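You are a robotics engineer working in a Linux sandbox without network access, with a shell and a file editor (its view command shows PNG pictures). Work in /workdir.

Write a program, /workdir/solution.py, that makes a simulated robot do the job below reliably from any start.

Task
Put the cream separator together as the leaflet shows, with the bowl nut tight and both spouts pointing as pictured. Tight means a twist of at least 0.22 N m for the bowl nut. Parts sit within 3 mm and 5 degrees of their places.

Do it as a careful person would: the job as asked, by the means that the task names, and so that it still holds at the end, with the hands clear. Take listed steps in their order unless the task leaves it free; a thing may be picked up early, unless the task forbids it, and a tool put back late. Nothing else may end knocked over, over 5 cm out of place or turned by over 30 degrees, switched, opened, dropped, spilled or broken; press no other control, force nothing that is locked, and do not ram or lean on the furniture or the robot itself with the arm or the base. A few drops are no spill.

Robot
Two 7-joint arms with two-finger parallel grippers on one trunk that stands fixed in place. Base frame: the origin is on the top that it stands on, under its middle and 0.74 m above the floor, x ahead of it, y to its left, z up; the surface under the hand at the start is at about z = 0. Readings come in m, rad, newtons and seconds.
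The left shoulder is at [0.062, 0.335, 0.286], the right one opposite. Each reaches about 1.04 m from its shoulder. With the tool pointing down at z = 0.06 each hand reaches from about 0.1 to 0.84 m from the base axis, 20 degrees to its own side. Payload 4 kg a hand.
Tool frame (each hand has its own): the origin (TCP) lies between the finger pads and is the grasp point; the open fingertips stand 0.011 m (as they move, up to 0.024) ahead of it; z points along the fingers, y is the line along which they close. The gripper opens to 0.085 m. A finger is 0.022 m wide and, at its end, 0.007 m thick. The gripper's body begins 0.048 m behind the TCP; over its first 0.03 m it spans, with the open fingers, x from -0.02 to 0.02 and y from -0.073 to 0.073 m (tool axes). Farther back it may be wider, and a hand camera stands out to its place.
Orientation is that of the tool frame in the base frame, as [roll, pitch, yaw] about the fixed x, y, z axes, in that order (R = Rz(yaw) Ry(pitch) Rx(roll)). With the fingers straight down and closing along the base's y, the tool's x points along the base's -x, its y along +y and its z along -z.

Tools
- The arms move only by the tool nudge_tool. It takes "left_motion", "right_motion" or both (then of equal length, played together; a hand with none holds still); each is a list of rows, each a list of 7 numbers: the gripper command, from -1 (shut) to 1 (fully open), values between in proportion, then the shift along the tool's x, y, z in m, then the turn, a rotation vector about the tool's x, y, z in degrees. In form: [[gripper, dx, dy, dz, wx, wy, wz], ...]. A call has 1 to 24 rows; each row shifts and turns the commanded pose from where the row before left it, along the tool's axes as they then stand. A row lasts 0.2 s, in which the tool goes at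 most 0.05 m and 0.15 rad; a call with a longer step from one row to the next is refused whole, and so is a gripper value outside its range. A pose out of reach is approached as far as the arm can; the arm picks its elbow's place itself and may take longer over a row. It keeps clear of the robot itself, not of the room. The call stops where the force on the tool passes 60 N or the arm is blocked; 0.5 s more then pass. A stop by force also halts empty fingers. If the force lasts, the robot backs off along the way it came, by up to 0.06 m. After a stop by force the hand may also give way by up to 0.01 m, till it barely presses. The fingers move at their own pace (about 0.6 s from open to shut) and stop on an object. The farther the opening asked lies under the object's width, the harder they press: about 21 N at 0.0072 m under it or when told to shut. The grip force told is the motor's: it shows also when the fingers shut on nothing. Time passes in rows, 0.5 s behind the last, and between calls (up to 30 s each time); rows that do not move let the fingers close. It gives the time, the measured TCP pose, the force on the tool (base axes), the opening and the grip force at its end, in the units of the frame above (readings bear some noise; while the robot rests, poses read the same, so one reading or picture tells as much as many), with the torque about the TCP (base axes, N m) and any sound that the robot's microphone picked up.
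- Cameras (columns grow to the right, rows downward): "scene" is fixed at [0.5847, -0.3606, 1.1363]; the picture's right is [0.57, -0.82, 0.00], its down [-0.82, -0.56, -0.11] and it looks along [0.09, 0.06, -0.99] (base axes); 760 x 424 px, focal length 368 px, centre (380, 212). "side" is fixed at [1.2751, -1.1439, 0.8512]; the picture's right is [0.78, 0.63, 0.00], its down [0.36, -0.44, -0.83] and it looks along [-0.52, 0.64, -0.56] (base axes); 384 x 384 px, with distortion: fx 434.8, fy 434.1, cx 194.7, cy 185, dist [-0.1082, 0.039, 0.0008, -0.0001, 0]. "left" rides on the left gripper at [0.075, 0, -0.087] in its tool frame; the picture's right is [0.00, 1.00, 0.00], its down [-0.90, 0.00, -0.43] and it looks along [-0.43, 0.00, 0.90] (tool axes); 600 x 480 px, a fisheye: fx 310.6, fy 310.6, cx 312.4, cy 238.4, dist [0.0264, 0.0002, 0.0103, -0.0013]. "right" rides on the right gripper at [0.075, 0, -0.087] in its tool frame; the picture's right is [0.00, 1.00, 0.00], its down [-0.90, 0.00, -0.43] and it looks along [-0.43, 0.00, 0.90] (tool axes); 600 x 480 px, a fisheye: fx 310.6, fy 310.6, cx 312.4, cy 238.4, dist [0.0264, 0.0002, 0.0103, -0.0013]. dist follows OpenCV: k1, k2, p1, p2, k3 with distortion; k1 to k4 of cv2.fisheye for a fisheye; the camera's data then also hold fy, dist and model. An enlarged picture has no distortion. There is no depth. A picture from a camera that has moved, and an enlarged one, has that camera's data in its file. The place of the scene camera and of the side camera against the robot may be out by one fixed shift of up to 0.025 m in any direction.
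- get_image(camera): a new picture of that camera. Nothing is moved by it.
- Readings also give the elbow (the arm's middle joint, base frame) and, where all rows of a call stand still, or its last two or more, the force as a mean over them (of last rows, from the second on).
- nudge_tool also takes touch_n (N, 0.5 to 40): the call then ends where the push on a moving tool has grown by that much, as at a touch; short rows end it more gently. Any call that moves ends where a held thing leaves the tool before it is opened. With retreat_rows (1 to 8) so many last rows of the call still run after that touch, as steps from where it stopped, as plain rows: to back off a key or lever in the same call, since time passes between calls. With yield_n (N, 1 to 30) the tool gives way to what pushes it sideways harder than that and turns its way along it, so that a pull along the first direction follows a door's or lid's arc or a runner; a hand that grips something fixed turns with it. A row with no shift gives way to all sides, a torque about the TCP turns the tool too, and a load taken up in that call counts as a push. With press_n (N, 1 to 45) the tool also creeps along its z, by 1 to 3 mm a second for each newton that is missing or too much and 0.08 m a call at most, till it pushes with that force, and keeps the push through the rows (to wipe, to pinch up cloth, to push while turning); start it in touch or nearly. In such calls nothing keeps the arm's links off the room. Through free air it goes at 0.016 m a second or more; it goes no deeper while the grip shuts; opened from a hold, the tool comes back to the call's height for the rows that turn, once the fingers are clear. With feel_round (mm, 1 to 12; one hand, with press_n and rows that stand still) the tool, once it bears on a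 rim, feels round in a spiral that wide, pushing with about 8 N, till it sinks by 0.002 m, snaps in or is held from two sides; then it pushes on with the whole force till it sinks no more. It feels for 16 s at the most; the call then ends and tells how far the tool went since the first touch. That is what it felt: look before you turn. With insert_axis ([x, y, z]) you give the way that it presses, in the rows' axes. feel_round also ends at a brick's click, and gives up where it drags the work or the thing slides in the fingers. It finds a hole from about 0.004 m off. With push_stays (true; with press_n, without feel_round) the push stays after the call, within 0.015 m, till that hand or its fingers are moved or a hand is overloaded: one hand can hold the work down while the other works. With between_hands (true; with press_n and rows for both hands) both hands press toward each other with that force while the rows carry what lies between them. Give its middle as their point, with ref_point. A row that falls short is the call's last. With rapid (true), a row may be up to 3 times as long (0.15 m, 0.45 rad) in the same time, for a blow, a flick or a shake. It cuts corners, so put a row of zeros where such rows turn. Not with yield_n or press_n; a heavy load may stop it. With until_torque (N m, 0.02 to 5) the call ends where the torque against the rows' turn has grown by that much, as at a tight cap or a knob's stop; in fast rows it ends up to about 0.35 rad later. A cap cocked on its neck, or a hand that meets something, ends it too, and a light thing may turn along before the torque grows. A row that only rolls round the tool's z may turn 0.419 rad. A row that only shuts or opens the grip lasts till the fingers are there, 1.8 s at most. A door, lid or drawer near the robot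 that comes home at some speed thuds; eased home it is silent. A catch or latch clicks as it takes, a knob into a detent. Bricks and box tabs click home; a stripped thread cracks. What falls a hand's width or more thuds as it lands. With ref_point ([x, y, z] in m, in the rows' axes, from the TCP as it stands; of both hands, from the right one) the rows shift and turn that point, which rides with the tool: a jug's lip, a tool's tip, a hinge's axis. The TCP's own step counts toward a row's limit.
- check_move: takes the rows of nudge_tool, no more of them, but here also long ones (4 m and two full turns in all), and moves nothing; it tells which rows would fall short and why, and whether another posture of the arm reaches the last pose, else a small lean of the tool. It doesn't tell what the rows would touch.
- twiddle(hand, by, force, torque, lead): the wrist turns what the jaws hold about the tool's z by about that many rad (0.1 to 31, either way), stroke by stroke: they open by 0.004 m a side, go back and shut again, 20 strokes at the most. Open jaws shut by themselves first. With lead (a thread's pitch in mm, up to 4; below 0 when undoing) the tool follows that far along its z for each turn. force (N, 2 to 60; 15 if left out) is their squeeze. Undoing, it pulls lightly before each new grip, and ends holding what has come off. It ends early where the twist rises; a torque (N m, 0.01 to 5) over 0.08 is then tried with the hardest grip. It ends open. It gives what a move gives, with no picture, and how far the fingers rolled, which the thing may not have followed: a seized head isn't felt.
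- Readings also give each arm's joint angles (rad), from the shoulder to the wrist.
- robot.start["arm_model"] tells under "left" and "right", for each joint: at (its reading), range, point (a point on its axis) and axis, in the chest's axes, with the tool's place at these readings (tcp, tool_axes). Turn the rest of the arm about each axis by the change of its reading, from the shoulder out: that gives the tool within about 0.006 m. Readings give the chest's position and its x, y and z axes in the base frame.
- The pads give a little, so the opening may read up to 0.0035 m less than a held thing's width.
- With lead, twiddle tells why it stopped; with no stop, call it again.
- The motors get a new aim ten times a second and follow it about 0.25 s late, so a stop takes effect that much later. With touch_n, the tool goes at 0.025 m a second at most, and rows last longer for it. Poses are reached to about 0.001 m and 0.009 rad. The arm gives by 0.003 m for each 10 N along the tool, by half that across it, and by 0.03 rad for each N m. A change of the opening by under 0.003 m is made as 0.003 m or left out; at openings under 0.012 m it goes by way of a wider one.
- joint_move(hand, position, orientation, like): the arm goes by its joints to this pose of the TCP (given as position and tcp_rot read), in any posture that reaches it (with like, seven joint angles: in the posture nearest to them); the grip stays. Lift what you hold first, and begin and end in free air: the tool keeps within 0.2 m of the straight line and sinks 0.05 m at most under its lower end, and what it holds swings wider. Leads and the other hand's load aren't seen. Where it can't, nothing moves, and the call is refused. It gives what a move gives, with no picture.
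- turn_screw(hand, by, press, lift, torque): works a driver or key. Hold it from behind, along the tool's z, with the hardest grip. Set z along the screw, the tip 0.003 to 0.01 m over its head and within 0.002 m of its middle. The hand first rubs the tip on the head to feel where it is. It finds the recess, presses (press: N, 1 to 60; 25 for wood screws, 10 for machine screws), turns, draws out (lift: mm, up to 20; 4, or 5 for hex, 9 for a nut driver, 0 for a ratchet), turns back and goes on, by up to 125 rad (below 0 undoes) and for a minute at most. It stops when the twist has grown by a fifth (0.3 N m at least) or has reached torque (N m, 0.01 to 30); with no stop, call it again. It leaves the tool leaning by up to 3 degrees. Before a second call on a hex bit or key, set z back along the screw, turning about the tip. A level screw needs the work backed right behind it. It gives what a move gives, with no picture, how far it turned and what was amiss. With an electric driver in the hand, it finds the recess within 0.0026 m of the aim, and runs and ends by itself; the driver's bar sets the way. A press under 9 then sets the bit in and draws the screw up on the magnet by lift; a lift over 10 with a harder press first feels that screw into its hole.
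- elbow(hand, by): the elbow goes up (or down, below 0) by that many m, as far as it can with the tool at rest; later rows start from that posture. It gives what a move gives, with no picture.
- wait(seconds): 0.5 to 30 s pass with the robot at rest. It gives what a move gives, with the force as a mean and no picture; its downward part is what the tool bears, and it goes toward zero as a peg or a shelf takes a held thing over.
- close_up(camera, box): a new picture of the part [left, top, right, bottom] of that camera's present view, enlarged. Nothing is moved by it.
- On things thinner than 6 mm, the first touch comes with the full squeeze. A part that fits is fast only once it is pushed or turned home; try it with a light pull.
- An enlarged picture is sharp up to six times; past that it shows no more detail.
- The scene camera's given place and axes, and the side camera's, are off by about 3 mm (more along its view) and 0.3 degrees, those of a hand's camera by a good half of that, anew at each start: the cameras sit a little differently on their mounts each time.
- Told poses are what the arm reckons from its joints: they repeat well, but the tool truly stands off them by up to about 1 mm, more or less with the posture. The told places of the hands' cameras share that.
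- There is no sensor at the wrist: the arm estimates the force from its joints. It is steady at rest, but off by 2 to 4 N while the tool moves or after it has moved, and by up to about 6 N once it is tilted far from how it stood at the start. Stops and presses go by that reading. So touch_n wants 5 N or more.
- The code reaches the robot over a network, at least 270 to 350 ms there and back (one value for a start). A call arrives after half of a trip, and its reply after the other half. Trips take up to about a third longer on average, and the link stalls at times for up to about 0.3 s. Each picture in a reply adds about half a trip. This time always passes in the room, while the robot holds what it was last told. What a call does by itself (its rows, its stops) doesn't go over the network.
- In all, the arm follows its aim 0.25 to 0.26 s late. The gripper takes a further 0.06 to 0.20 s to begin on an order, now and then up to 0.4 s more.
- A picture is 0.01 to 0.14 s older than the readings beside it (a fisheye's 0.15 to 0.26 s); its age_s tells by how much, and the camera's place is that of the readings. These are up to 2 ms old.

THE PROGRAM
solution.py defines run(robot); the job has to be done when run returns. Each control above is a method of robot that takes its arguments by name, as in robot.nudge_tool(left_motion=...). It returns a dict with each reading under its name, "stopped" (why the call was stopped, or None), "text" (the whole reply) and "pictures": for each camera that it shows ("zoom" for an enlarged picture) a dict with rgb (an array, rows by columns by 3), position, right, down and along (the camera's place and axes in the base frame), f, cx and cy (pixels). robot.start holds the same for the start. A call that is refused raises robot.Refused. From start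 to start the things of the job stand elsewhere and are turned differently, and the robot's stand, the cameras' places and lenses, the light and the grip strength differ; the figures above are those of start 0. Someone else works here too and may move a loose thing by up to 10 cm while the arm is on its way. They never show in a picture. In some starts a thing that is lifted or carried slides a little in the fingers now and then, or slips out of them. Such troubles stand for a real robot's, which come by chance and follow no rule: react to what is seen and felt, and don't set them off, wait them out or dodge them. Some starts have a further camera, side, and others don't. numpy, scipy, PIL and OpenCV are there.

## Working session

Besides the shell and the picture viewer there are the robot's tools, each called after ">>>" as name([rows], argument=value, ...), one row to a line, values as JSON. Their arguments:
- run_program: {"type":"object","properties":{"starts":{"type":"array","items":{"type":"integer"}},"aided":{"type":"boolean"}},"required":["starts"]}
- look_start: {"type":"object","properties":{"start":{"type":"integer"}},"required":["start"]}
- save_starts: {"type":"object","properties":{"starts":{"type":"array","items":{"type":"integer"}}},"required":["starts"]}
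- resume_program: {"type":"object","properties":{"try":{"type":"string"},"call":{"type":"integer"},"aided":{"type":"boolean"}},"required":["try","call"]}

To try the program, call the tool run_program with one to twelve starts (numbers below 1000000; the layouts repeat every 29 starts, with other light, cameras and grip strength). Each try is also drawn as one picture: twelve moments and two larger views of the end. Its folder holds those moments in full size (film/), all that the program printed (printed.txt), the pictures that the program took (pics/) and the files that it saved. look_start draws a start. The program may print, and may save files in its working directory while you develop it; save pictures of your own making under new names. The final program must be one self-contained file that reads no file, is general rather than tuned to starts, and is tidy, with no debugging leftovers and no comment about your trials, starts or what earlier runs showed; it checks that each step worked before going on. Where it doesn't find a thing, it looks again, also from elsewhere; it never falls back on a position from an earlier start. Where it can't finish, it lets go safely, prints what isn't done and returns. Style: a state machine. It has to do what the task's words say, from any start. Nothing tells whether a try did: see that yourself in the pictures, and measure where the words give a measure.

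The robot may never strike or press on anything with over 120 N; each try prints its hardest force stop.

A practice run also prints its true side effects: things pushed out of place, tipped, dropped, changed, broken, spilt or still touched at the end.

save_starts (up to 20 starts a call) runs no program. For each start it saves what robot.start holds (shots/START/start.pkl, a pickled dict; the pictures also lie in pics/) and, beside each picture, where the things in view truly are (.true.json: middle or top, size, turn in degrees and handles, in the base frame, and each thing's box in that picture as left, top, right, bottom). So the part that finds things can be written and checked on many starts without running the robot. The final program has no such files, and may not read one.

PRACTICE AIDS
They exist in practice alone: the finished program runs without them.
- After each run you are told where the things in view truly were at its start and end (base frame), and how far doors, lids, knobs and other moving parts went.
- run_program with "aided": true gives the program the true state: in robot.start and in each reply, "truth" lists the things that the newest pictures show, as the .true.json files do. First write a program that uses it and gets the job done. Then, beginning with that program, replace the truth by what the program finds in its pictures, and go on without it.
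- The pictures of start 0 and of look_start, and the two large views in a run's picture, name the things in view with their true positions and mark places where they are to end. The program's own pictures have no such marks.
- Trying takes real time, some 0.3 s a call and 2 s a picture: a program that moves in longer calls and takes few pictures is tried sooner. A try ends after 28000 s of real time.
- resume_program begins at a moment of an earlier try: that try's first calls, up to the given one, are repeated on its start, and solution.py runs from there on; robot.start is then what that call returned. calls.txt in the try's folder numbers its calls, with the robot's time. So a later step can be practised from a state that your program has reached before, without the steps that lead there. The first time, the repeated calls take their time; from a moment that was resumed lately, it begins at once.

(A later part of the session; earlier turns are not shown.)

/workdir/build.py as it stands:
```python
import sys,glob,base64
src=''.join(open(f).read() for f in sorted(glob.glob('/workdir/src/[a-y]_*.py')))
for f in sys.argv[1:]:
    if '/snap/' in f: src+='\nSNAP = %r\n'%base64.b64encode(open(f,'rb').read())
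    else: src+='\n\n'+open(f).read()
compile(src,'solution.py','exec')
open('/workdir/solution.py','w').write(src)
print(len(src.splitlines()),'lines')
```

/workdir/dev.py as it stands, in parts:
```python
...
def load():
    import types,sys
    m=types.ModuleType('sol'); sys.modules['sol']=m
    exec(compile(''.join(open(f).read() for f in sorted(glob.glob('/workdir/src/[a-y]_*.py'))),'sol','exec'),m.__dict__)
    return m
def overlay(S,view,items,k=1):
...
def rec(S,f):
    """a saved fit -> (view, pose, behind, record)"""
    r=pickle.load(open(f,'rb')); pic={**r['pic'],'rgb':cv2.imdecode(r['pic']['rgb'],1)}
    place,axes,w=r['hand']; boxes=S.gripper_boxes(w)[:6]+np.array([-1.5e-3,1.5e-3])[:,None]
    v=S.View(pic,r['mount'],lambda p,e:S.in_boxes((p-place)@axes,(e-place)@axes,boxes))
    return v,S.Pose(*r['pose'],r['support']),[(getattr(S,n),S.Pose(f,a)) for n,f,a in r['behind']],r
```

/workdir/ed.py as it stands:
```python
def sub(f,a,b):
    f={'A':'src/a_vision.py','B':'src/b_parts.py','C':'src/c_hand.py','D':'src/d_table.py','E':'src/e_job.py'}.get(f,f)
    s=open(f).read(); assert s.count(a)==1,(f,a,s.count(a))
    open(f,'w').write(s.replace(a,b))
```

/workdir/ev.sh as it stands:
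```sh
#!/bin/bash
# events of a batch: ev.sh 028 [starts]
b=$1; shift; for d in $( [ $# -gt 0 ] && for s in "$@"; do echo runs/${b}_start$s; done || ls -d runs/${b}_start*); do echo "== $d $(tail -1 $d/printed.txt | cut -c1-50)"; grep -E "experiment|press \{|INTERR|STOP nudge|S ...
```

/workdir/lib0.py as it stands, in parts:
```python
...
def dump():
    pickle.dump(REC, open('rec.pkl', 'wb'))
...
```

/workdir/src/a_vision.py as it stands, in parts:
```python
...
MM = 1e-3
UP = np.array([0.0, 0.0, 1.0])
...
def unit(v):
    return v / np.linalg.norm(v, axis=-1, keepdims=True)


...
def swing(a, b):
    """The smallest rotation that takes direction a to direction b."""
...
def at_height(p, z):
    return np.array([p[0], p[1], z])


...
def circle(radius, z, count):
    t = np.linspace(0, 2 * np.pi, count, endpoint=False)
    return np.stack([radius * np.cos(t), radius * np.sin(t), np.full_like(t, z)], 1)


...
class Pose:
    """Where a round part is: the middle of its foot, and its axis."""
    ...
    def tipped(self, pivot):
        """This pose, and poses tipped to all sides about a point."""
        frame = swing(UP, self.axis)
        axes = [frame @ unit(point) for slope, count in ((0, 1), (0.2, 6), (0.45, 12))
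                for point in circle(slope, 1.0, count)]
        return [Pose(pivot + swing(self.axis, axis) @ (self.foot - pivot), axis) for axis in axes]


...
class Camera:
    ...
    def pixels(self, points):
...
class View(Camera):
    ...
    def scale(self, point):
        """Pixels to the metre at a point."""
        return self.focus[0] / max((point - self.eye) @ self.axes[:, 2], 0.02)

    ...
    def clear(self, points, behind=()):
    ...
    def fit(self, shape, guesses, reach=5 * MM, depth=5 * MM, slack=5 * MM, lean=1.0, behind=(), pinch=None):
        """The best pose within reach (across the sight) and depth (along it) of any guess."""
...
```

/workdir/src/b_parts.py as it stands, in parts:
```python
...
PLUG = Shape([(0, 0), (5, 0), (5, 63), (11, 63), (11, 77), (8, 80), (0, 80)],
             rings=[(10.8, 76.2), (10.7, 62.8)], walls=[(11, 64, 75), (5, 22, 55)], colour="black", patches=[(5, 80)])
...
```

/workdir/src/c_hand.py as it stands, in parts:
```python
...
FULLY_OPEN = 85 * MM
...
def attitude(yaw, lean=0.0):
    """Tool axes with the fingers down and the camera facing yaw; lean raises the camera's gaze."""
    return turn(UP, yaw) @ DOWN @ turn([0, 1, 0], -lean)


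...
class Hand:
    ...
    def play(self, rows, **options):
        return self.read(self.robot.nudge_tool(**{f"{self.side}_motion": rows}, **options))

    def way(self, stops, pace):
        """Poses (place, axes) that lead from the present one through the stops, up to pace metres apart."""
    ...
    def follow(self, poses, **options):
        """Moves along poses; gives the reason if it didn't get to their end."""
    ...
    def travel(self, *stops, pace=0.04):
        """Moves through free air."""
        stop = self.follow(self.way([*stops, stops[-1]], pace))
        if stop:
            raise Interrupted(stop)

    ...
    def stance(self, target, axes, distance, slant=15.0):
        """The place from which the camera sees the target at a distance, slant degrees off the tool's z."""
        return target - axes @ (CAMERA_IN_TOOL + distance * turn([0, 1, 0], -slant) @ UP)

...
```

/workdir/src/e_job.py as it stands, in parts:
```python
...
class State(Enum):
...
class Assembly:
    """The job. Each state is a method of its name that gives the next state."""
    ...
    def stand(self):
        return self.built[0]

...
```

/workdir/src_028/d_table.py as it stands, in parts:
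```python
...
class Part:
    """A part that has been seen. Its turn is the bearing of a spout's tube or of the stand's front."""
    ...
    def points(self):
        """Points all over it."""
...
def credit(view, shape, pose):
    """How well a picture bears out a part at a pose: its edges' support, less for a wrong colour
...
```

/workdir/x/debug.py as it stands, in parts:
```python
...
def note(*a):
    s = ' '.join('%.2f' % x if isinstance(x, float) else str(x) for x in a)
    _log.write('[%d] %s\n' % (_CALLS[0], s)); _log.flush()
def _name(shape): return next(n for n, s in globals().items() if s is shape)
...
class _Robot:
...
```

```bash
cd /workdir && sed -n '/approach(0)/,/pick(0) -> .*/p' runs/027_start6/log.txt | cut -c1-160 | head -8;  sed -n '/INTERRUPTED/,$p' runs/027_start6/log.txt | cut -c1-160 | head -12; sed -n 34,41p runs/027_start6/calls.txt | cut -c1-200; sed -n '/INTERRUPTED/,$p' runs/027_start28/log.txt | cut -c1-160 | head -8; sed -n 83,87p runs/027_start28/calls.txt | cut -c1-200; grep -h "fit align" runs/027*/log.txt | awk '{gsub(/[\[\]]/," "); if (($8<-2 || $8>2) && $4!="GASKET") print $0}' | cut -c1-110
```

```text
[36] approach(0) -> PICK t=97
[38] pick(0) -> CARRY t=100 w 16.0
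[49] approach(0) -> PICK t=128
[51] pick(0) -> CARRY t=132 w 15.7
[39] read_socket(0) INTERRUPTED the part left the fingers [ 504.2 -414.7  260.9] w 0.0 [ 0.   0.4  0.3  1.5 -0.1  1.2  0.3]
[41] recover(0) -> SEARCH t=106
[44] search(0) -> CHOOSE t=109 DISTRIBUTOR 502,-492,10 DISC 587,-494,22 DISC 672,-497,22 BOTTOM 507,-415,9 COPPER 589,-416,22 GASKET 676,-342,22 NUT 593,-336,0 
[44] choose(0) -> LOCATE t=109
[46]   fit measure BOTTOM d [ 0.3 -0.   0.8] at [ 507.5 -415.5   10.7] tilt 0.3 0.80
[46]   fit measure BOTTOM d [-0.1 -0.   0.2] at [ 507.4 -415.5   10.2] tilt 0.3 0.80
[46] locate(0) -> APPROACH t=122 right 180 0 180.00
[49]   fit approach BOTTOM d [ 0.2 -0.3 -0. ] at [ 507.6 -415.9   10. ] tilt 0.2 0.75
[49] approach(0) -> PICK t=128
[51] pick(0) -> CARRY t=132 w 15.7
[51] carry(0) -> READ_SOCKET t=132
[55]   fit read_socket BOTTOM d [ 1.4  1.  -0.8] at [ 521.9 -254.2  273.1] tilt 60.2 0.70
34 95.3 s nudge_tool
35 96.6 s nudge_tool
36 97.0 s close_up
37 98.5 s nudge_tool
38 100.3 s nudge_tool
39 103.0 s nudge_tool
40 104.3 s nudge_tool
41 105.5 s nudge_tool
[85] pick(13) INTERRUPTED the part left the fingers [643.4 243.7 108.7] w 0.0 [ 0.2  0.8  0.1  1.2 -0.1  1.1 -0.1]
[87] recover(13) -> SEARCH t=197
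[90] search(13) -> CHOOSE t=200 TANK 463,175,10 CREAM 639,198,12 PLUG 500,-636,9 FLOAT 682,-412,9 CHAMBER 438,-5,0
[90] choose(13) -> LOCATE t=200
[92]   fit measure CREAM d [-0.7 -0.8  0.6] at [639.2 197.6  12.9] tilt 0.2 0.93
[92]   fit measure CREAM d [-0.4 -0.3  0.2] at [638.8 197.3  10.2] tilt 0.1 0.63
[92]   turn CREAM True -96.25
[92] locate(13) -> APPROACH t=208 left 180 -1 180.00
83 190.7 s close_up
84 192.3 s nudge_tool
85 194.1 s nudge_tool
86 195.3 s nudge_tool
87 196.6 s nudge_tool
 163    fit align TANK d  -2.2 -2.2 -2.7  at   546.4 -192.   221.   tilt 0.7 0.81
 104    fit align CREAM d   0.3 -3.5 -7.9  at   542.6 -194.1  179.5  tilt 1.8 0.65
 164    fit align TANK d  -2.1 -1.3 -2.5  at   536.1 -188.6  221.6  tilt 0.4 0.82
 164    fit align TANK d   2.3 -2.6 -2.6  at   557.4 -198.4  219.4  tilt 0.5 0.82
 78    fit align SKIM d  -0.4 -1.4 -2.6  at   552.8 -189.8  183.5  tilt 0.9 0.55
 79    fit align SKIM d  -0.5 -0.4 -3.4  at   552.6 -188.8  182.7  tilt 0.3 0.55
 172    fit align TANK d  -1.1 -2.7 -2.1  at   542.5 -191.8  221.5  tilt 0.2 0.81
 72    fit align SKIM d  -1.4  3.3 -2.9  at   541.  -185.1  183.7  tilt 1.5 0.54
 73    fit align SKIM d  -1.5  1.5 -4.9  at   541.  -187.   181.7  tilt 0.8 0.53
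 161    fit align TANK d   1.9 -1.5 -7.3  at   545.2 -190.3  215.2  tilt 0.6 0.80
```

```bash
cd /workdir && cat > x/drop.py <<'E'
import random
def run(robot):
    job = Assembly(_Robot(robot))
    rng = random.Random(int(abs(robot.start['left_position'][0] * 1e4) + abs(robot.start['right_position'][1] * 1e4)))
    todo = [17, 15, 11, 10, 9, 3, 4, 5, 2, 1, 0, 14, 16, 12, 13]
    dropped = []
    _ch = Assembly.choose
    _ob = Assembly.obstacles
    Assembly.obstacles = lambda self, but=None: np.vstack([_ob(self, but)] + [p.points() for p in dropped])
    def ch(self):
        self.tries.clear(); self.bad_yaws.clear()
        if not todo: return State.FINISH
        self.index = todo.pop(0)
        return _ch(self)
    Assembly.choose = ch
    Assembly.search = lambda self: State.CHOOSE
    def carry(self):
        hand, part = self.hand, self.part
        side = rng.random() < 0.35
        up = rng.uniform(0.08, 0.13) if side else rng.uniform(0, 0.12)
        poses = hand.way([(hand.place + up * UP, hand.axes)], 0.025)
        to = unit(at_height(self.stand.pose.foot - hand.place, 0)) * (rng.uniform(0.05, 0.10) if side else 0)
        hand.hold = None
        if side:
            hand.follow(poses)
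            poses = hand.way([(hand.place + to, hand.axes)], 0.025)
        else:
            poses = hand.way([(hand.place + (up + 0.05) * UP, hand.axes)], 0.025)
        rows = [hand.row((goal - place) @ axes) for (place, axes), (goal, _) in zip(poses, poses[1:])]
        for row in rows[-3:]: row[0] = 2 * min(hand.width + 0.005, 0.085) / 0.085 - 1
        hand.opening = min(hand.width + 0.005, 0.085)
        hand.play(rows)
        self.held = None
        hand.opening = FULLY_OPEN
        where = at_height(part.pose.foot + to * 0.8, 0.02)
        hand.travel((at_height(hand.place, max(hand.place[2], 0.24)), hand.axes))
        axes = attitude(135)
        hand.travel((hand.stance(where, axes, 0.34, 5), axes))
        view = hand.view(where, 0.16)
        note('experiment: dropped', _name(part.shape), 'up %.0f' % (up * 1e3), 'side', to * 1e3)
        os.makedirs('ov', exist_ok=True)
        name = 'ov/drop_%02d_%s' % (self.index, _name(part.shape))
        cv2.imwrite(name + '.jpg', view.rgb[..., ::-1])
        pic = {**view.source, 'rgb': cv2.imencode('.jpg', view.rgb, [1, 97])[1]}
        pickle.dump(dict(pic=pic, mount=view.mount, shape=_name(part.shape), pose=(part.pose.foot, part.pose.axis), support=0, where=where, up=up, to=to,
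                         hand=(hand.place, hand.axes, hand.width), behind=[],
                         known=[(_name(p.shape), p.pose.foot, p.pose.axis) for p in self.loose + self.built + dropped]), open(name + '.pkl', 'wb'))
        dropped.append(part)
        return State.CHOOSE
    Assembly.carry = carry
    job.run()
E
python3 - <<'E'
from ed import sub
sub('E','raised + 6.5 * MM * aside','raised + 5.7 * MM * aside')
E
python3 build.py x/debug.py x/drop.py
```

```text
1577 lines
```

>>> run_program(starts=[29,30,31,33,34,35])

```text
start 29: the program ran to its end; ended at 541 s after 215 calls; force stops 0; side effects: none; picture: runs/030_start29/film.png
truly, at the start (base frame, m): separator stand middle [0.506, -0.191, 0.048], turned 92.0 degrees; bowl bottom middle [0.499, -0.408, 0.054], turned 86.0 degrees; bowl gasket middle [0.674, -0.342, 0.024], turned 86.0 degrees; milk distributor middle [0.494, -0.486, 0.032], turned 86.0 degrees; cone disc middle [0.573, -0.57, 0.029], turned 86.0 degrees; cone disc middle [0.568, -0.648, 0.029], turned 86.0 degrees; cone disc middle [0.579, -0.492, 0.029], turned 86.0 degrees; cone disc middle [0.653, -0.654, 0.029], turned 86.0 degrees; cone disc middle [0.658, -0.576, 0.029], turned 86.0 degrees; cone disc middle [0.664, -0.498, 0.029], turned 86.0 degrees; copper top disc middle [0.584, -0.414, 0.035], turned 86.0 degrees; bowl hood middle [0.489, -0.564, 0.039], turned 86.0 degrees; skim milk spout middle [0.625, 0.006, 0.033], turned 136.0 degrees; cream spout middle [0.649, 0.17, 0.04], turned -97.0 degrees; float chamber middle [0.447, -0.005, 0.028], turned 88.0 degrees; milk float middle [0.669, -0.42, 0.022], turned 86.0 degrees
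truly, at the end (base frame, m): separator stand middle [0.506, -0.191, 0.048], turned 92.0 degrees; bowl bottom middle [0.499, -0.409, 0.054], turned 84.0 degrees; bowl gasket middle [0.678, -0.344, 0.025], turned 84.0 degrees; milk distributor middle [0.492, -0.485, 0.032], turned 82.0 degrees; cone disc middle [0.572, -0.566, 0.03], turned 74.0 degrees; cone disc middle [0.568, -0.648, 0.029], turned 86.0 degrees; cone disc middle [0.578, -0.492, 0.029], turned 83.0 degrees; cone disc middle [0.653, -0.654, 0.029], turned 86.0 degrees; cone disc middle [0.658, -0.576, 0.029], turned 86.0 degrees; cone disc middle [0.658, -0.463, 0.027], turned 96.0 degrees; copper top disc middle [0.582, -0.406, 0.035], turned 76.0 degrees; bowl hood middle [0.488, -0.564, 0.039], turned 86.0 degrees; skim milk spout middle [0.621, 0.008, 0.033], turned 136.0 degrees; cream spout middle [0.64, 0.134, 0.04], turned -95.0 degrees; float chamber middle [0.446, -0.009, 0.028], turned 87.0 degrees; milk float middle [0.671, -0.421, 0.022], turned 83.0 degrees
Not done: cream spout, float chamber, float, tank, plug

start 30: the program ran to its end; ended at 503 s after 206 calls; force stops 0; side effects: separator core was dropped, not set down; separator nut was dropped, not set down; separator cream was dropped, not set down; separator skim was dropped, not set down; separator hood was dropped, not set down; separator chamber was dropped, not set down; picture: runs/030_start30/film.png
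truly, at the start (base frame, m): separator stand middle [0.5, -0.19, 0.048], turned 90.0 degrees; bowl bottom middle [0.48, -0.402, 0.054], turned 86.0 degrees; bowl gasket middle [0.654, -0.335, 0.024], turned 86.0 degrees; milk distributor middle [0.475, -0.48, 0.032], turned 86.0 degrees; cone disc middle [0.555, -0.563, 0.029], turned 86.0 degrees; cone disc middle [0.55, -0.641, 0.029], turned 86.0 degrees; cone disc middle [0.56, -0.485, 0.029], turned 86.0 degrees; cone disc middle [0.635, -0.646, 0.029], turned 86.0 degrees; cone disc middle [0.64, -0.568, 0.029], turned 86.0 degrees; cone disc middle [0.645, -0.491, 0.029], turned 86.0 degrees; copper top disc middle [0.565, -0.407, 0.035], turned 86.0 degrees; bowl hood middle [0.47, -0.558, 0.039], turned 86.0 degrees; skim milk spout middle [0.619, 0.003, 0.033], turned 143.0 degrees; cream spout middle [0.623, 0.168, 0.04], turned -90.0 degrees; float chamber middle [0.443, -0.029, 0.028], turned 95.0 degrees; milk float middle [0.649, -0.413, 0.022], turned 86.0 degrees
truly, at the end (base frame, m): separator stand middle [0.5, -0.19, 0.048], turned 90.0 degrees; bowl bottom middle [0.525, -0.356, 0.054], turned 88.0 degrees; bowl gasket middle [0.647, -0.323, 0.022], turned 85.0 degrees; milk distributor middle [0.486, -0.439, 0.032], turned 83.0 degrees; cone disc middle [0.553, -0.566, 0.03], turned 80.0 degrees; cone disc middle [0.552, -0.642, 0.029], turned 87.0 degrees; cone disc middle [0.544, -0.453, 0.027], turned 86.0 degrees; cone disc middle [0.635, -0.646, 0.029], turned 86.0 degrees; cone disc middle [0.64, -0.568, 0.029], turned 86.0 degrees; cone disc middle [0.645, -0.489, 0.031], turned 81.0 degrees; copper top disc middle [0.563, -0.406, 0.035], turned 82.0 degrees; bowl hood middle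 [0.505, -0.605, 0.039], turned -116.0 degrees; skim milk spout middle [0.607, -0.004, 0.033], turned 141.0 degrees; cream spout middle [0.618, 0.122, 0.04], turned -87.0 degrees; float chamber middle [0.443, -0.027, 0.028], turned 95.0 degrees; milk float middle [0.649, -0.413, 0.022], turned 85.0 degrees
Not done: cream spout, float chamber, float, tank, plug

start 31: the program ran to its end; ended at 551 s after 218 calls; force stops 0; side effects: separator nut was dropped, not set down; separator hood was dropped, not set down; separator skim was dropped, not set down; separator bowl was dropped, not set down; picture: runs/030_start31/film.png
truly, at the start (base frame, m): separator stand middle [0.5, -0.19, 0.048], turned 90.0 degrees; bowl bottom middle [0.502, -0.408, 0.054], turned 92.0 degrees; bowl gasket middle [0.669, -0.324, 0.024], turned 92.0 degrees; milk distributor middle [0.505, -0.486, 0.032], turned 92.0 degrees; cone disc middle [0.592, -0.56, 0.029], turned 92.0 degrees; cone disc middle [0.595, -0.638, 0.029], turned 92.0 degrees; cone disc middle [0.589, -0.483, 0.029], turned 92.0 degrees; cone disc middle [0.68, -0.635, 0.029], turned 92.0 degrees; cone disc middle [0.677, -0.557, 0.029], turned 92.0 degrees; cone disc middle [0.674, -0.479, 0.029], turned 92.0 degrees; copper top disc middle [0.587, -0.405, 0.035], turned 92.0 degrees; bowl hood middle [0.507, -0.564, 0.039], turned 92.0 degrees; skim milk spout middle [0.623, -0.004, 0.033], turned 141.0 degrees; cream spout middle [0.633, 0.162, 0.04], turned -92.0 degrees; float chamber middle [0.447, -0.03, 0.028], turned 93.0 degrees; milk float middle [0.672, -0.402, 0.022], turned 92.0 degrees
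truly, at the end (base frame, m): separator stand middle [0.5, -0.19, 0.048], turned 90.0 degrees; bowl bottom middle [0.508, -0.369, 0.054], turned 94.0 degrees; bowl gasket middle [0.648, -0.3, 0.021], turned 89.0 degrees; milk distributor middle [0.498, -0.484, 0.032], turned 95.0 degrees; cone disc middle [0.589, -0.554, 0.03], turned 111.0 degrees; cone disc middle [0.595, -0.638, 0.029], turned 92.0 degrees; cone disc middle [0.585, -0.485, 0.03], turned 100.0 degrees; cone disc middle [0.68, -0.635, 0.029], turned 92.0 degrees; cone disc middle [0.677, -0.557, 0.029], turned 92.0 degrees; cone disc middle [0.676, -0.483, 0.03], turned 84.0 degrees; copper top disc middle [0.587, -0.405, 0.035], turned 94.0 degrees; bowl hood middle [0.507, -0.564, 0.039], turned 91.0 degrees; skim milk spout middle [0.616, 0.001, 0.033], turned 139.0 degrees; cream spout middle [0.628, 0.144, 0.04], turned -92.0 degrees; float chamber middle [0.448, -0.027, 0.028], turned 92.0 degrees; milk float middle [0.672, -0.403, 0.022], turned 94.0 degrees
Not done: cream spout, float chamber, float, tank, plug

start 33: the program ran to its end; ended at 531 s after 204 calls; force stops 0; side effects: none; picture: runs/030_start33/film.png
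truly, at the start (base frame, m): separator stand middle [0.5, -0.188, 0.048], turned 91.0 degrees; bowl bottom middle [0.508, -0.41, 0.054], turned 87.0 degrees; bowl gasket middle [0.681, -0.34, 0.024], turned 87.0 degrees; milk distributor middle [0.504, -0.487, 0.032], turned 87.0 degrees; cone disc middle [0.585, -0.569, 0.029], turned 87.0 degrees; cone disc middle [0.581, -0.647, 0.029], turned 87.0 degrees; cone disc middle [0.589, -0.492, 0.029], turned 87.0 degrees; cone disc middle [0.666, -0.651, 0.029], turned 87.0 degrees; cone disc middle [0.67, -0.574, 0.029], turned 87.0 degrees; cone disc middle [0.674, -0.496, 0.029], turned 87.0 degrees; copper top disc middle [0.593, -0.414, 0.035], turned 87.0 degrees; bowl hood middle [0.5, -0.565, 0.039], turned 87.0 degrees; skim milk spout middle [0.634, -0.005, 0.033], turned 138.0 degrees; cream spout middle [0.652, 0.16, 0.04], turned -95.0 degrees; float chamber middle [0.457, -0.022, 0.028], turned 90.0 degrees; milk float middle [0.678, -0.418, 0.022], turned 87.0 degrees
truly, at the end (base frame, m): separator stand middle [0.5, -0.188, 0.048], turned 91.0 degrees; bowl bottom middle [0.509, -0.396, 0.054], turned 85.0 degrees; bowl gasket middle [0.686, -0.342, 0.024], turned 89.0 degrees; milk distributor middle [0.509, -0.464, 0.032], turned 85.0 degrees; cone disc middle [0.584, -0.569, 0.029], turned 83.0 degrees; cone disc middle [0.581, -0.647, 0.029], turned 87.0 degrees; cone disc middle [0.588, -0.492, 0.029], turned 84.0 degrees; cone disc middle [0.666, -0.651, 0.029], turned 87.0 degrees; cone disc middle [0.67, -0.574, 0.029], turned 87.0 degrees; cone disc middle [0.678, -0.501, 0.03], turned 54.0 degrees; copper top disc middle [0.586, -0.408, 0.035], turned 80.0 degrees; bowl hood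 middle [0.526, -0.549, 0.039], turned 87.0 degrees; skim milk spout middle [0.632, -0.002, 0.033], turned 140.0 degrees; cream spout middle [0.652, 0.165, 0.04], turned -93.0 degrees; float chamber middle [0.475, -0.056, 0.028], turned 92.0 degrees; milk float middle [0.679, -0.416, 0.022], turned 84.0 degrees
Not done: cream spout, float chamber, float, tank, plug

start 34: the program ran to its end; ended at 507 s after 206 calls; force stops 0; side effects: separator nut was dropped, not set down; separator bowl was dropped, not set down; separator chamber was dropped, not set down; separator cream was dropped, not set down; separator hood was dropped, not set down; picture: runs/030_start34/film.png
truly, at the start (base frame, m): separator stand middle [0.492, -0.189, 0.048], turned 88.0 degrees; bowl bottom middle [0.495, -0.412, 0.054], turned 90.0 degrees; bowl gasket middle [0.665, -0.334, 0.024], turned 90.0 degrees; milk distributor middle [0.495, -0.49, 0.032], turned 90.0 degrees; cone disc middle [0.58, -0.568, 0.029], turned 90.0 degrees; cone disc middle [0.58, -0.646, 0.029], turned 90.0 degrees; cone disc middle [0.58, -0.49, 0.029], turned 90.0 degrees; cone disc middle [0.665, -0.646, 0.029], turned 90.0 degrees; cone disc middle [0.665, -0.568, 0.029], turned 90.0 degrees; cone disc middle [0.665, -0.49, 0.029], turned 90.0 degrees; copper top disc middle [0.58, -0.412, 0.035], turned 90.0 degrees; bowl hood middle [0.495, -0.568, 0.039], turned 90.0 degrees; skim milk spout middle [0.625, -0.001, 0.033], turned 138.0 degrees; cream spout middle [0.643, 0.163, 0.04], turned -95.0 degrees; float chamber middle [0.447, -0.018, 0.028], turned 90.0 degrees; milk float middle [0.665, -0.412, 0.022], turned 90.0 degrees
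truly, at the end (base frame, m): separator stand middle [0.492, -0.189, 0.048], turned 88.0 degrees; bowl bottom middle [0.502, -0.37, 0.054], turned 90.0 degrees; bowl gasket middle [0.669, -0.341, 0.024], turned 85.0 degrees; milk distributor middle [0.495, -0.491, 0.032], turned 90.0 degrees; cone disc middle [0.514, -0.504, 0.035], turned -99.0 degrees; cone disc middle [0.58, -0.648, 0.029], turned 88.0 degrees; cone disc middle [0.582, -0.494, 0.03], turned 65.0 degrees; cone disc middle [0.665, -0.646, 0.029], turned 90.0 degrees; cone disc middle [0.665, -0.568, 0.029], turned 90.0 degrees; cone disc middle [0.667, -0.496, 0.03], turned 73.0 degrees; copper top disc middle [0.62, -0.414, 0.022], turned 47.0 degrees; bowl hood middle [0.498, -0.56, 0.039], turned 75.0 degrees; skim milk spout middle [0.615, -0.021, 0.033], turned 137.0 degrees; cream spout middle [0.643, 0.156, 0.04], turned -93.0 degrees; float chamber middle [0.463, -0.049, 0.028], turned 91.0 degrees; milk float middle [0.667, -0.412, 0.022], turned 90.0 degrees
Not done: cream spout, float chamber, float, tank, plug

start 35: the program ran to its end; ended at 528 s after 215 calls; force stops 0; side effects: separator hood was dropped, not set down; separator skim was dropped, not set down; separator chamber was dropped, not set down; separator core was dropped, not set down; separator tank was dropped, not set down; picture: runs/030_start35/film.png
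truly, at the start (base frame, m): separator stand middle [0.5, -0.19, 0.048], turned 90.0 degrees; bowl bottom middle [0.505, -0.414, 0.054], turned 88.0 degrees; bowl gasket middle [0.678, -0.342, 0.024], turned 88.0 degrees; milk distributor middle [0.503, -0.492, 0.032], turned 88.0 degrees; cone disc middle [0.585, -0.572, 0.029], turned 88.0 degrees; cone disc middle [0.582, -0.65, 0.029], turned 88.0 degrees; cone disc middle [0.588, -0.495, 0.029], turned 88.0 degrees; cone disc middle [0.667, -0.653, 0.029], turned 88.0 degrees; cone disc middle [0.67, -0.575, 0.029], turned 88.0 degrees; cone disc middle [0.673, -0.497, 0.029], turned 88.0 degrees; copper top disc middle [0.59, -0.417, 0.035], turned 88.0 degrees; bowl hood middle [0.5, -0.57, 0.039], turned 88.0 degrees; skim milk spout middle [0.625, 0.0, 0.033], turned 137.0 degrees; cream spout middle [0.646, 0.164, 0.04], turned -96.0 degrees; float chamber middle [0.447, -0.014, 0.028], turned 89.0 degrees; milk float middle [0.675, -0.419, 0.022], turned 88.0 degrees
truly, at the end (base frame, m): separator stand middle [0.5, -0.19, 0.048], turned 90.0 degrees; bowl bottom middle [0.505, -0.415, 0.054], turned 87.0 degrees; bowl gasket middle [0.683, -0.342, 0.024], turned 87.0 degrees; milk distributor middle [0.504, -0.488, 0.032], turned 85.0 degrees; cone disc middle [0.584, -0.535, 0.026], turned 82.0 degrees; cone disc middle [0.582, -0.65, 0.029], turned 88.0 degrees; cone disc middle [0.589, -0.485, 0.029], turned 83.0 degrees; cone disc middle [0.667, -0.653, 0.029], turned 88.0 degrees; cone disc middle [0.67, -0.575, 0.029], turned 88.0 degrees; cone disc middle [0.669, -0.495, 0.03], turned 69.0 degrees; copper top disc middle [0.591, -0.418, 0.035], turned 80.0 degrees; bowl hood middle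 [0.506, -0.579, 0.039], turned 88.0 degrees; skim milk spout middle [0.61, -0.017, 0.033], turned 135.0 degrees; cream spout middle [0.643, 0.167, 0.04], turned -97.0 degrees; float chamber middle [0.45, -0.019, 0.028], turned 89.0 degrees; milk float middle [0.677, -0.419, 0.022], turned 86.0 degrees
Not done: cream spout, float chamber, float, tank, plug
```

```bash
cd /workdir && cat > t20.py <<'E'
from dev import *
import sys
S=load()
rows=[]
for idx in sys.argv[1:]:
    ims=[]
    for s in (29,30,31,33,34,35):
        f=glob.glob(f'runs/030_start{s}/ov/drop_{idx}_*.pkl')
        if not f: ims.append(np.zeros((230,230,3),np.uint8)); continue
        v,pose,_,r=rec(S,f[0]); c=v.pixels(r['where']); h=int(v.scale(r['where'])*(0.075 if int(idx) not in (12,13,14,16,17) else .11))
        im=cv2.getRectSubPix(v.rgb[...,::-1].copy(),(2*h,2*h),(float(c[0]),float(c[1]))); im=cv2.resize(im,(230,230),interpolation=cv2.INTER_AREA)
        cv2.putText(im,'%s %d %d/%d'%(idx,s,r['up']*1e3,np.linalg.norm(r['to'])*1e3),(2,14),0,.5,(0,255,255),1); ims.append(im)
    rows.append(np.hstack(ims))
cv2.imwrite('v/m.png',np.vstack(rows)); print(v.rgb.shape)
E
python3 t20.py 17 09 03 04 05 01
```

```text
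(600, 600, 3)
```

View /workdir/v/m.png

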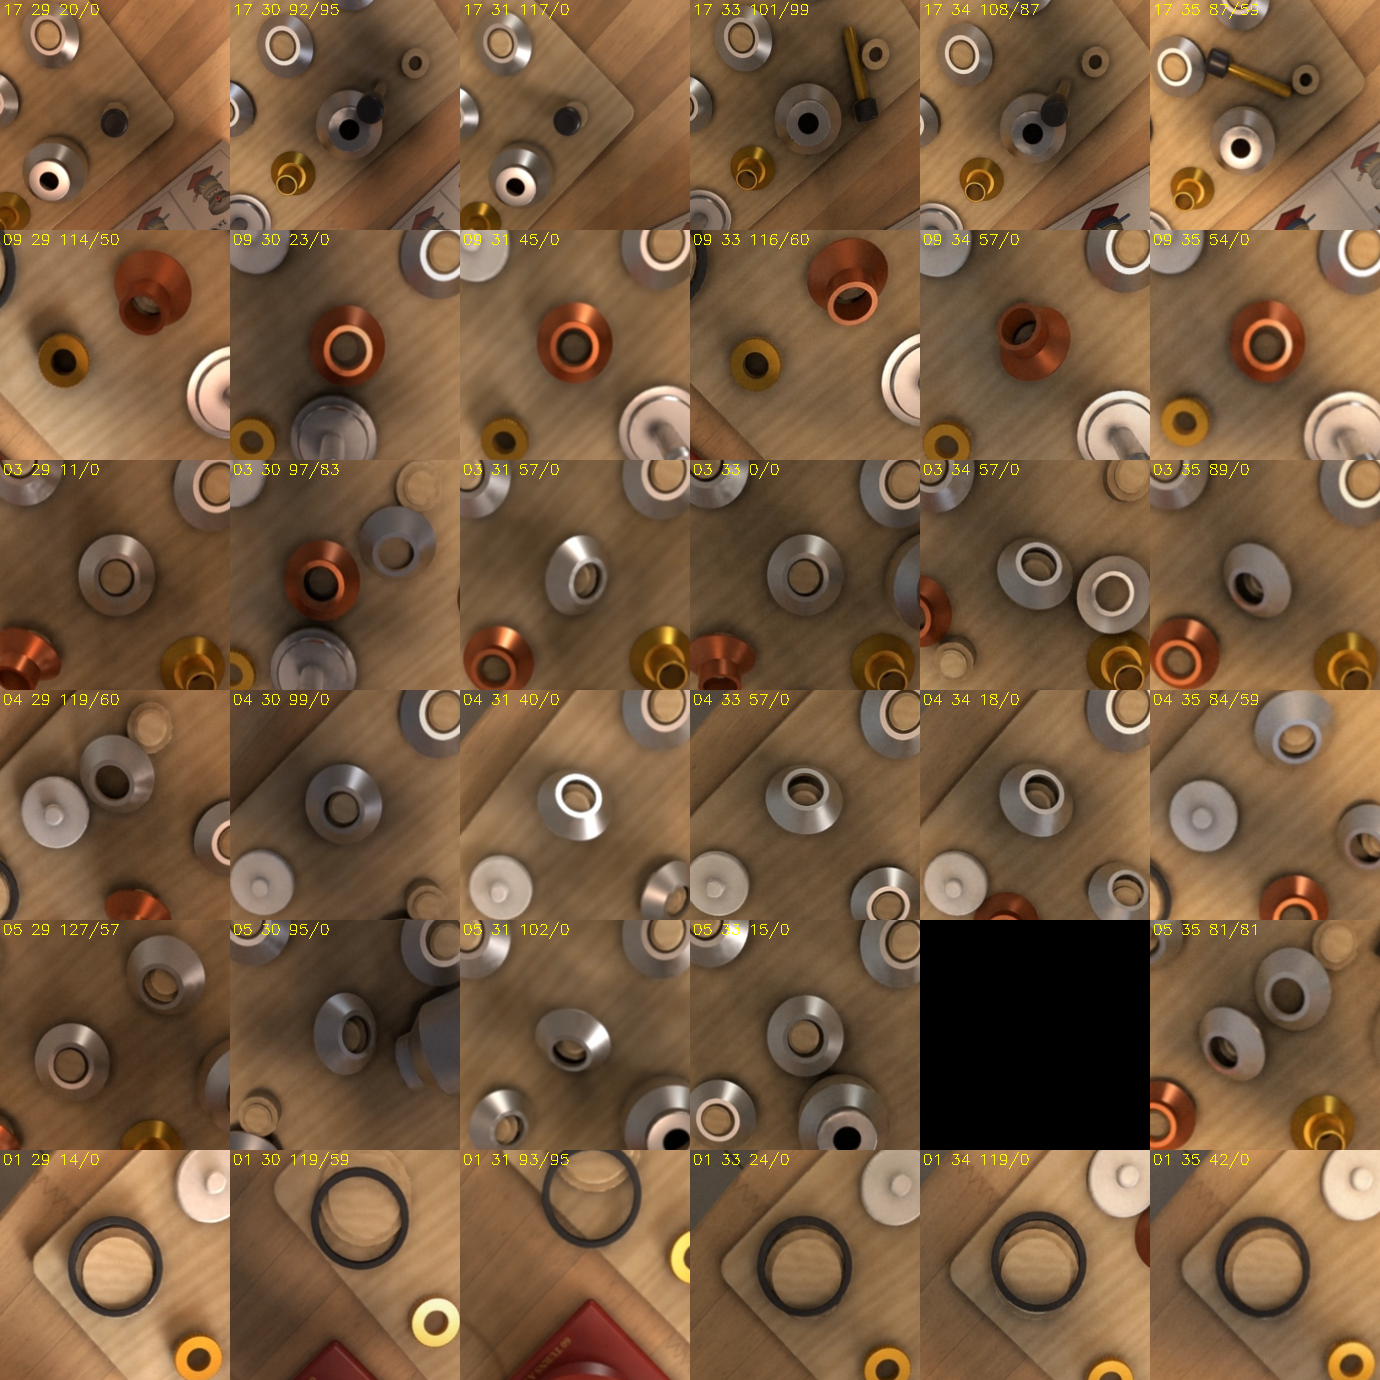

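```bash
cd /workdir && python3 t20.py 00 02 10 11 16 && python3 -c "
import cv2; im=cv2.imread('v/m.png'); cv2.imwrite('v/m.png',cv2.resize(im,None,fx=.8,fy=.8,interpolation=cv2.INTER_AREA))"; W=130 ./ev.sh 030 | grep -v -E "experiment|TEXT" | head -40
```

```text
(600, 600, 3)
== runs/030_start29 Not done: cream spout, float chamber, float, tank,
== runs/030_start30 Not done: cream spout, float chamber, float, tank,
[156] locate(0) -> SEARCH t=416 right 180 0 180.00
== runs/030_start31 Not done: cream spout, float chamber, float, tank,
== runs/030_start33 Not done: cream spout, float chamber, float, tank,
[66] locate(10) -> SEARCH t=287 right 210 0 210.00
== runs/030_start34 Not done: cream spout, float chamber, float, tank,
[112] locate(5) -> SEARCH t=339 right 180 0 180.00
[130]   STOP nudge_tool stopped in row 2 (right hand): the held thing left the tool; the commanded pose is now the measured one
== runs/030_start35 Not done: cream spout, float chamber, float, tank,
```

View /workdir/v/m.png

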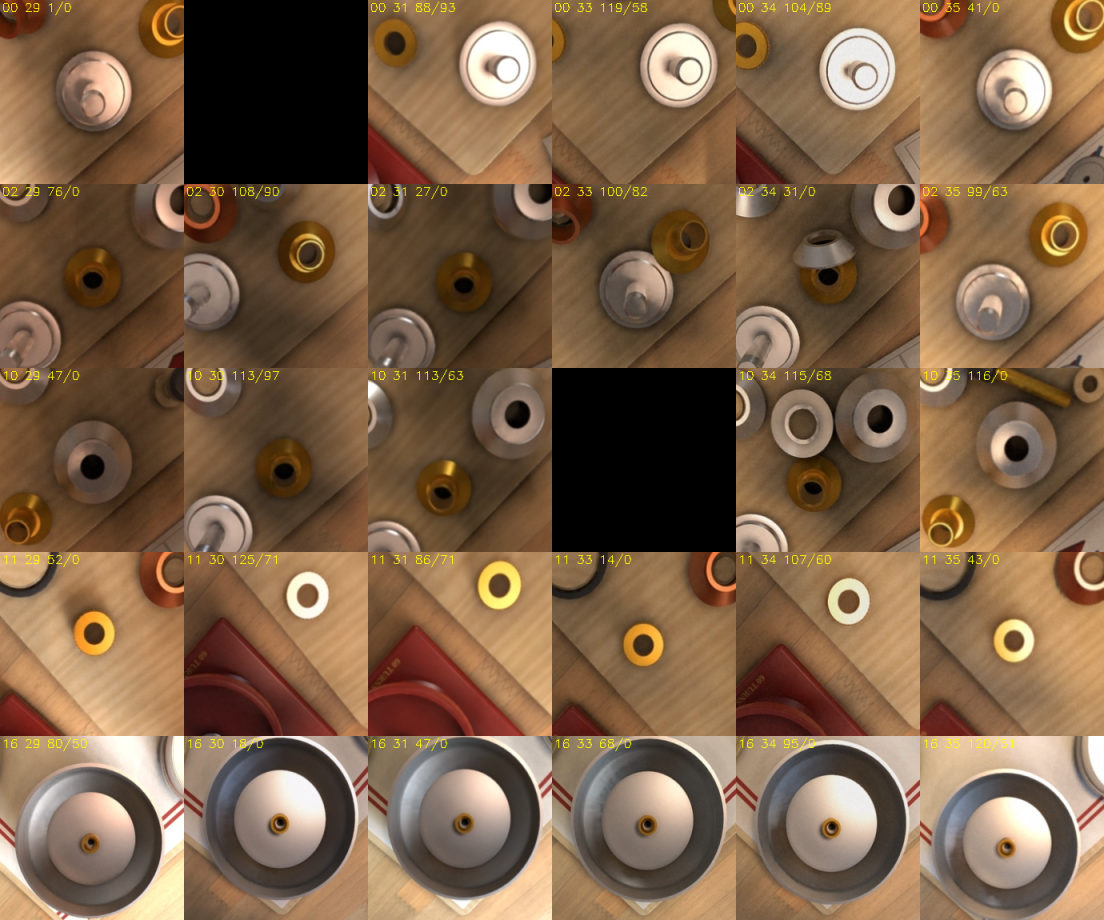

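```bash
cd /workdir && grep -h "fit approach GASKET" runs/030*/log.txt | awk '{print $(NF-1)}' | tr '\n' ' '; python3 - <<'E'
from ed import sub
sub('A','''    def tipped(self, pivot):
        """This pose, and poses tipped to all sides about a point."""
        frame = swing(UP, self.axis)
        axes = [frame @ unit(point) for slope, count in ((0, 1), (0.2, 6), (0.45, 12))
                for point in circle(slope, 1.0, count)]
''','''    def tipped(self, pivot, angles=(0, 12, 24)):
        """Poses that are tipped from this one by the angles, to all sides, about a point."""
        frame = swing(UP, self.axis)
        axes = [frame @ point for angle in np.radians(angles)
                for point in circle(np.sin(angle), np.cos(angle), int(30 * np.sin(angle)) or 1)]
''')
sub('D','''def sort_out(''','''def fallen_sightings(view, shape, centre):
    """What a picture may show, round about a point, of a part that has fallen, as (credit, part)."""
    found = []
    for offset in product(np.arange(-0.1, 0.11, 0.05), repeat=2):
        foot = at_height(centre[:2] + offset, 0.02)
        guesses = Pose(foot).tipped(foot, (0, 12, 24, 36))
        if shape is PLUG:
            guesses += Pose(foot - shape.height / 2 * UP).tipped(foot, (85,))
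        pose = view.fit(shape, guesses, reach=0.027, depth=0, slack=0.01, lean=10.0)
        found.append((credit(view, shape, pose), Part(shape, pose)))
    return [sighting for sighting in found if sighting[0] > 0.5]


def sort_out(''')
sub('A','from enum import Enum, auto\n','from enum import Enum, auto\nfrom itertools import product\n')
E
cat > t21.py <<'E'
from dev import *
import sys,time
from multiprocessing import Pool
S=load()
def one(f):
    v,pose,_,r=rec(S,f); sh=getattr(S,r['shape']); t=time.time()
    seen=S.fallen_sightings(v,sh,r['where'])
    known=[S.Part(getattr(S,n),S.Pose(a,b)) for n,a,b in r['known']]
    got=S.sort_out(seen,{sh:3},known); m={id(p):c for c,p in seen}
    im=overlay(S,v,[(sh,p.pose) for p in got[:1]]); c=v.pixels(got[0].middle if got else r['where']); h=int(v.scale(r['where'])*0.055)
    im=cv2.resize(cv2.getRectSubPix(im,(2*h,2*h),(float(c[0]),float(c[1]))),(200,200),interpolation=cv2.INTER_AREA)
    return '%s %s %.0fs '%(f[14:16],f[25:-4],time.time()-t)+' | '.join('%.2f %s tilt %.0f'%(m[id(p)],np.round((p.pose.foot-S.at_height(r['where'],0))*1e3).astype(int),p.pose.tilt) for p in got),im
fs=[f for idx in sys.argv[1:] for f in sorted(glob.glob(f'runs/030_start*/ov/drop_{idx}_*.pkl'))]
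out=Pool(4).map(one,fs)
for s,_ in out: print(s)
ims=[i for _,i in out]; ims+=[ims[0]*0]*(-len(ims)%6)
cv2.imwrite('v/m.png',np.vstack([np.hstack(ims[i:i+6]) for i in range(0,len(ims),6)]))
E
nproc; python3 t21.py 17 09 03 04 01 05
```

```text
0.3 8.5 0.2 9.0 0.2 8.0 0.1 12.6 0.1 13.9 0.3 8.6 2
29 17_PLUG 8s 1.00 [-11   6   7] tilt 9 | 0.56 [-129   65   20] tilt 29 | 0.55 [  9 -20  20] tilt 16
30 17_PLUG 8s 0.73 [ -7 -43   9] tilt 17 | 0.58 [-156  116   17] tilt 26
31 17_PLUG 8s 0.98 [ 1  7 10] tilt 4 | 0.61 [-33 -34  15] tilt 12
33 17_PLUG 8s 0.65 [ -9 -79   8] tilt 8 | 0.52 [ -30 -100    1] tilt 30 | 0.51 [-29 -56  15] tilt 23
34 17_PLUG 8s 0.81 [ -7 -26   2] tilt 8 | 0.71 [ -6 -69  14] tilt 6 | 0.51 [-27 -96  15] tilt 34
35 17_PLUG 8s 0.69 [ -8 -47  -6] tilt 6 | 0.59 [-39 -77  15] tilt 16 | 0.54 [-134 -117   16] tilt 23
29 09_COPPER 5s 0.78 [  6 -40  26] tilt 38
30 09_COPPER 6s 0.96 [-2  0 22] tilt 2
31 09_COPPER 5s 0.88 [ 1  0 22] tilt 1
33 09_COPPER 5s 0.94 [ 10 -46  25] tilt 38
34 09_COPPER 6s 0.90 [ 0  0 25] tilt 38
35 09_COPPER 6s 0.83 [ 0 -2 22] tilt 1
29 03_DISC 5s 0.88 [-1  0 23] tilt 0
30 03_DISC 5s 0.74 [-11 -36  21] tilt 27
31 03_DISC 5s 0.74 [-1 -1 25] tilt 38
33 03_DISC 6s 0.95 [ 0  0 23] tilt 0
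34 03_DISC 5s 0.95 [ 0 -1 26] tilt 38 | 0.71 [-46 -28  16] tilt 19
35 03_DISC 5s 0.64 [ 1  6 26] tilt 37
29 04_DISC 5s 0.83 [ 12 -14  22] tilt 28
30 04_DISC 5s 0.85 [ 1  0 24] tilt 11 | 0.62 [-99  35  21] tilt 28
31 04_DISC 5s 0.60 [ 0  1 25] tilt 40
33 04_DISC 5s 0.90 [ 3 -2 25] tilt 38
34 04_DISC 5s 0.92 [ 1 -2 25] tilt 38 | 0.58 [-126  -29    9] tilt 19
35 04_DISC 5s 0.82 [ 18 -44  26] tilt 38
29 01_GASKET 7s 0.81 [-1  1 23] tilt 3
30 01_GASKET 7s 0.78 [ 12 -25  20] tilt 20
31 01_GASKET 6s 0.83 [ 21 -35  17] tilt 14
33 01_GASKET 7s 0.78 [-1  1 23] tilt 12
34 01_GASKET 7s 0.86 [-1 -3 23] tilt 16
35 01_GASKET 6s 0.78 [ 0  2 22] tilt 6
29 05_DISC 5s 0.82 [  3 -46  25] tilt 37 | 0.70 [88 58 23] tilt 28
30 05_DISC 5s 0.85 [ 0  0 25] tilt 37 | 0.50 [-10 107  23] tilt 28
31 05_DISC 4s 0.57 [-1  3 25] tilt 37
33 05_DISC 5s 0.93 [-1  1 24] tilt 1
35 05_DISC 5s 0.85 [  6 -31  22] tilt 28
```

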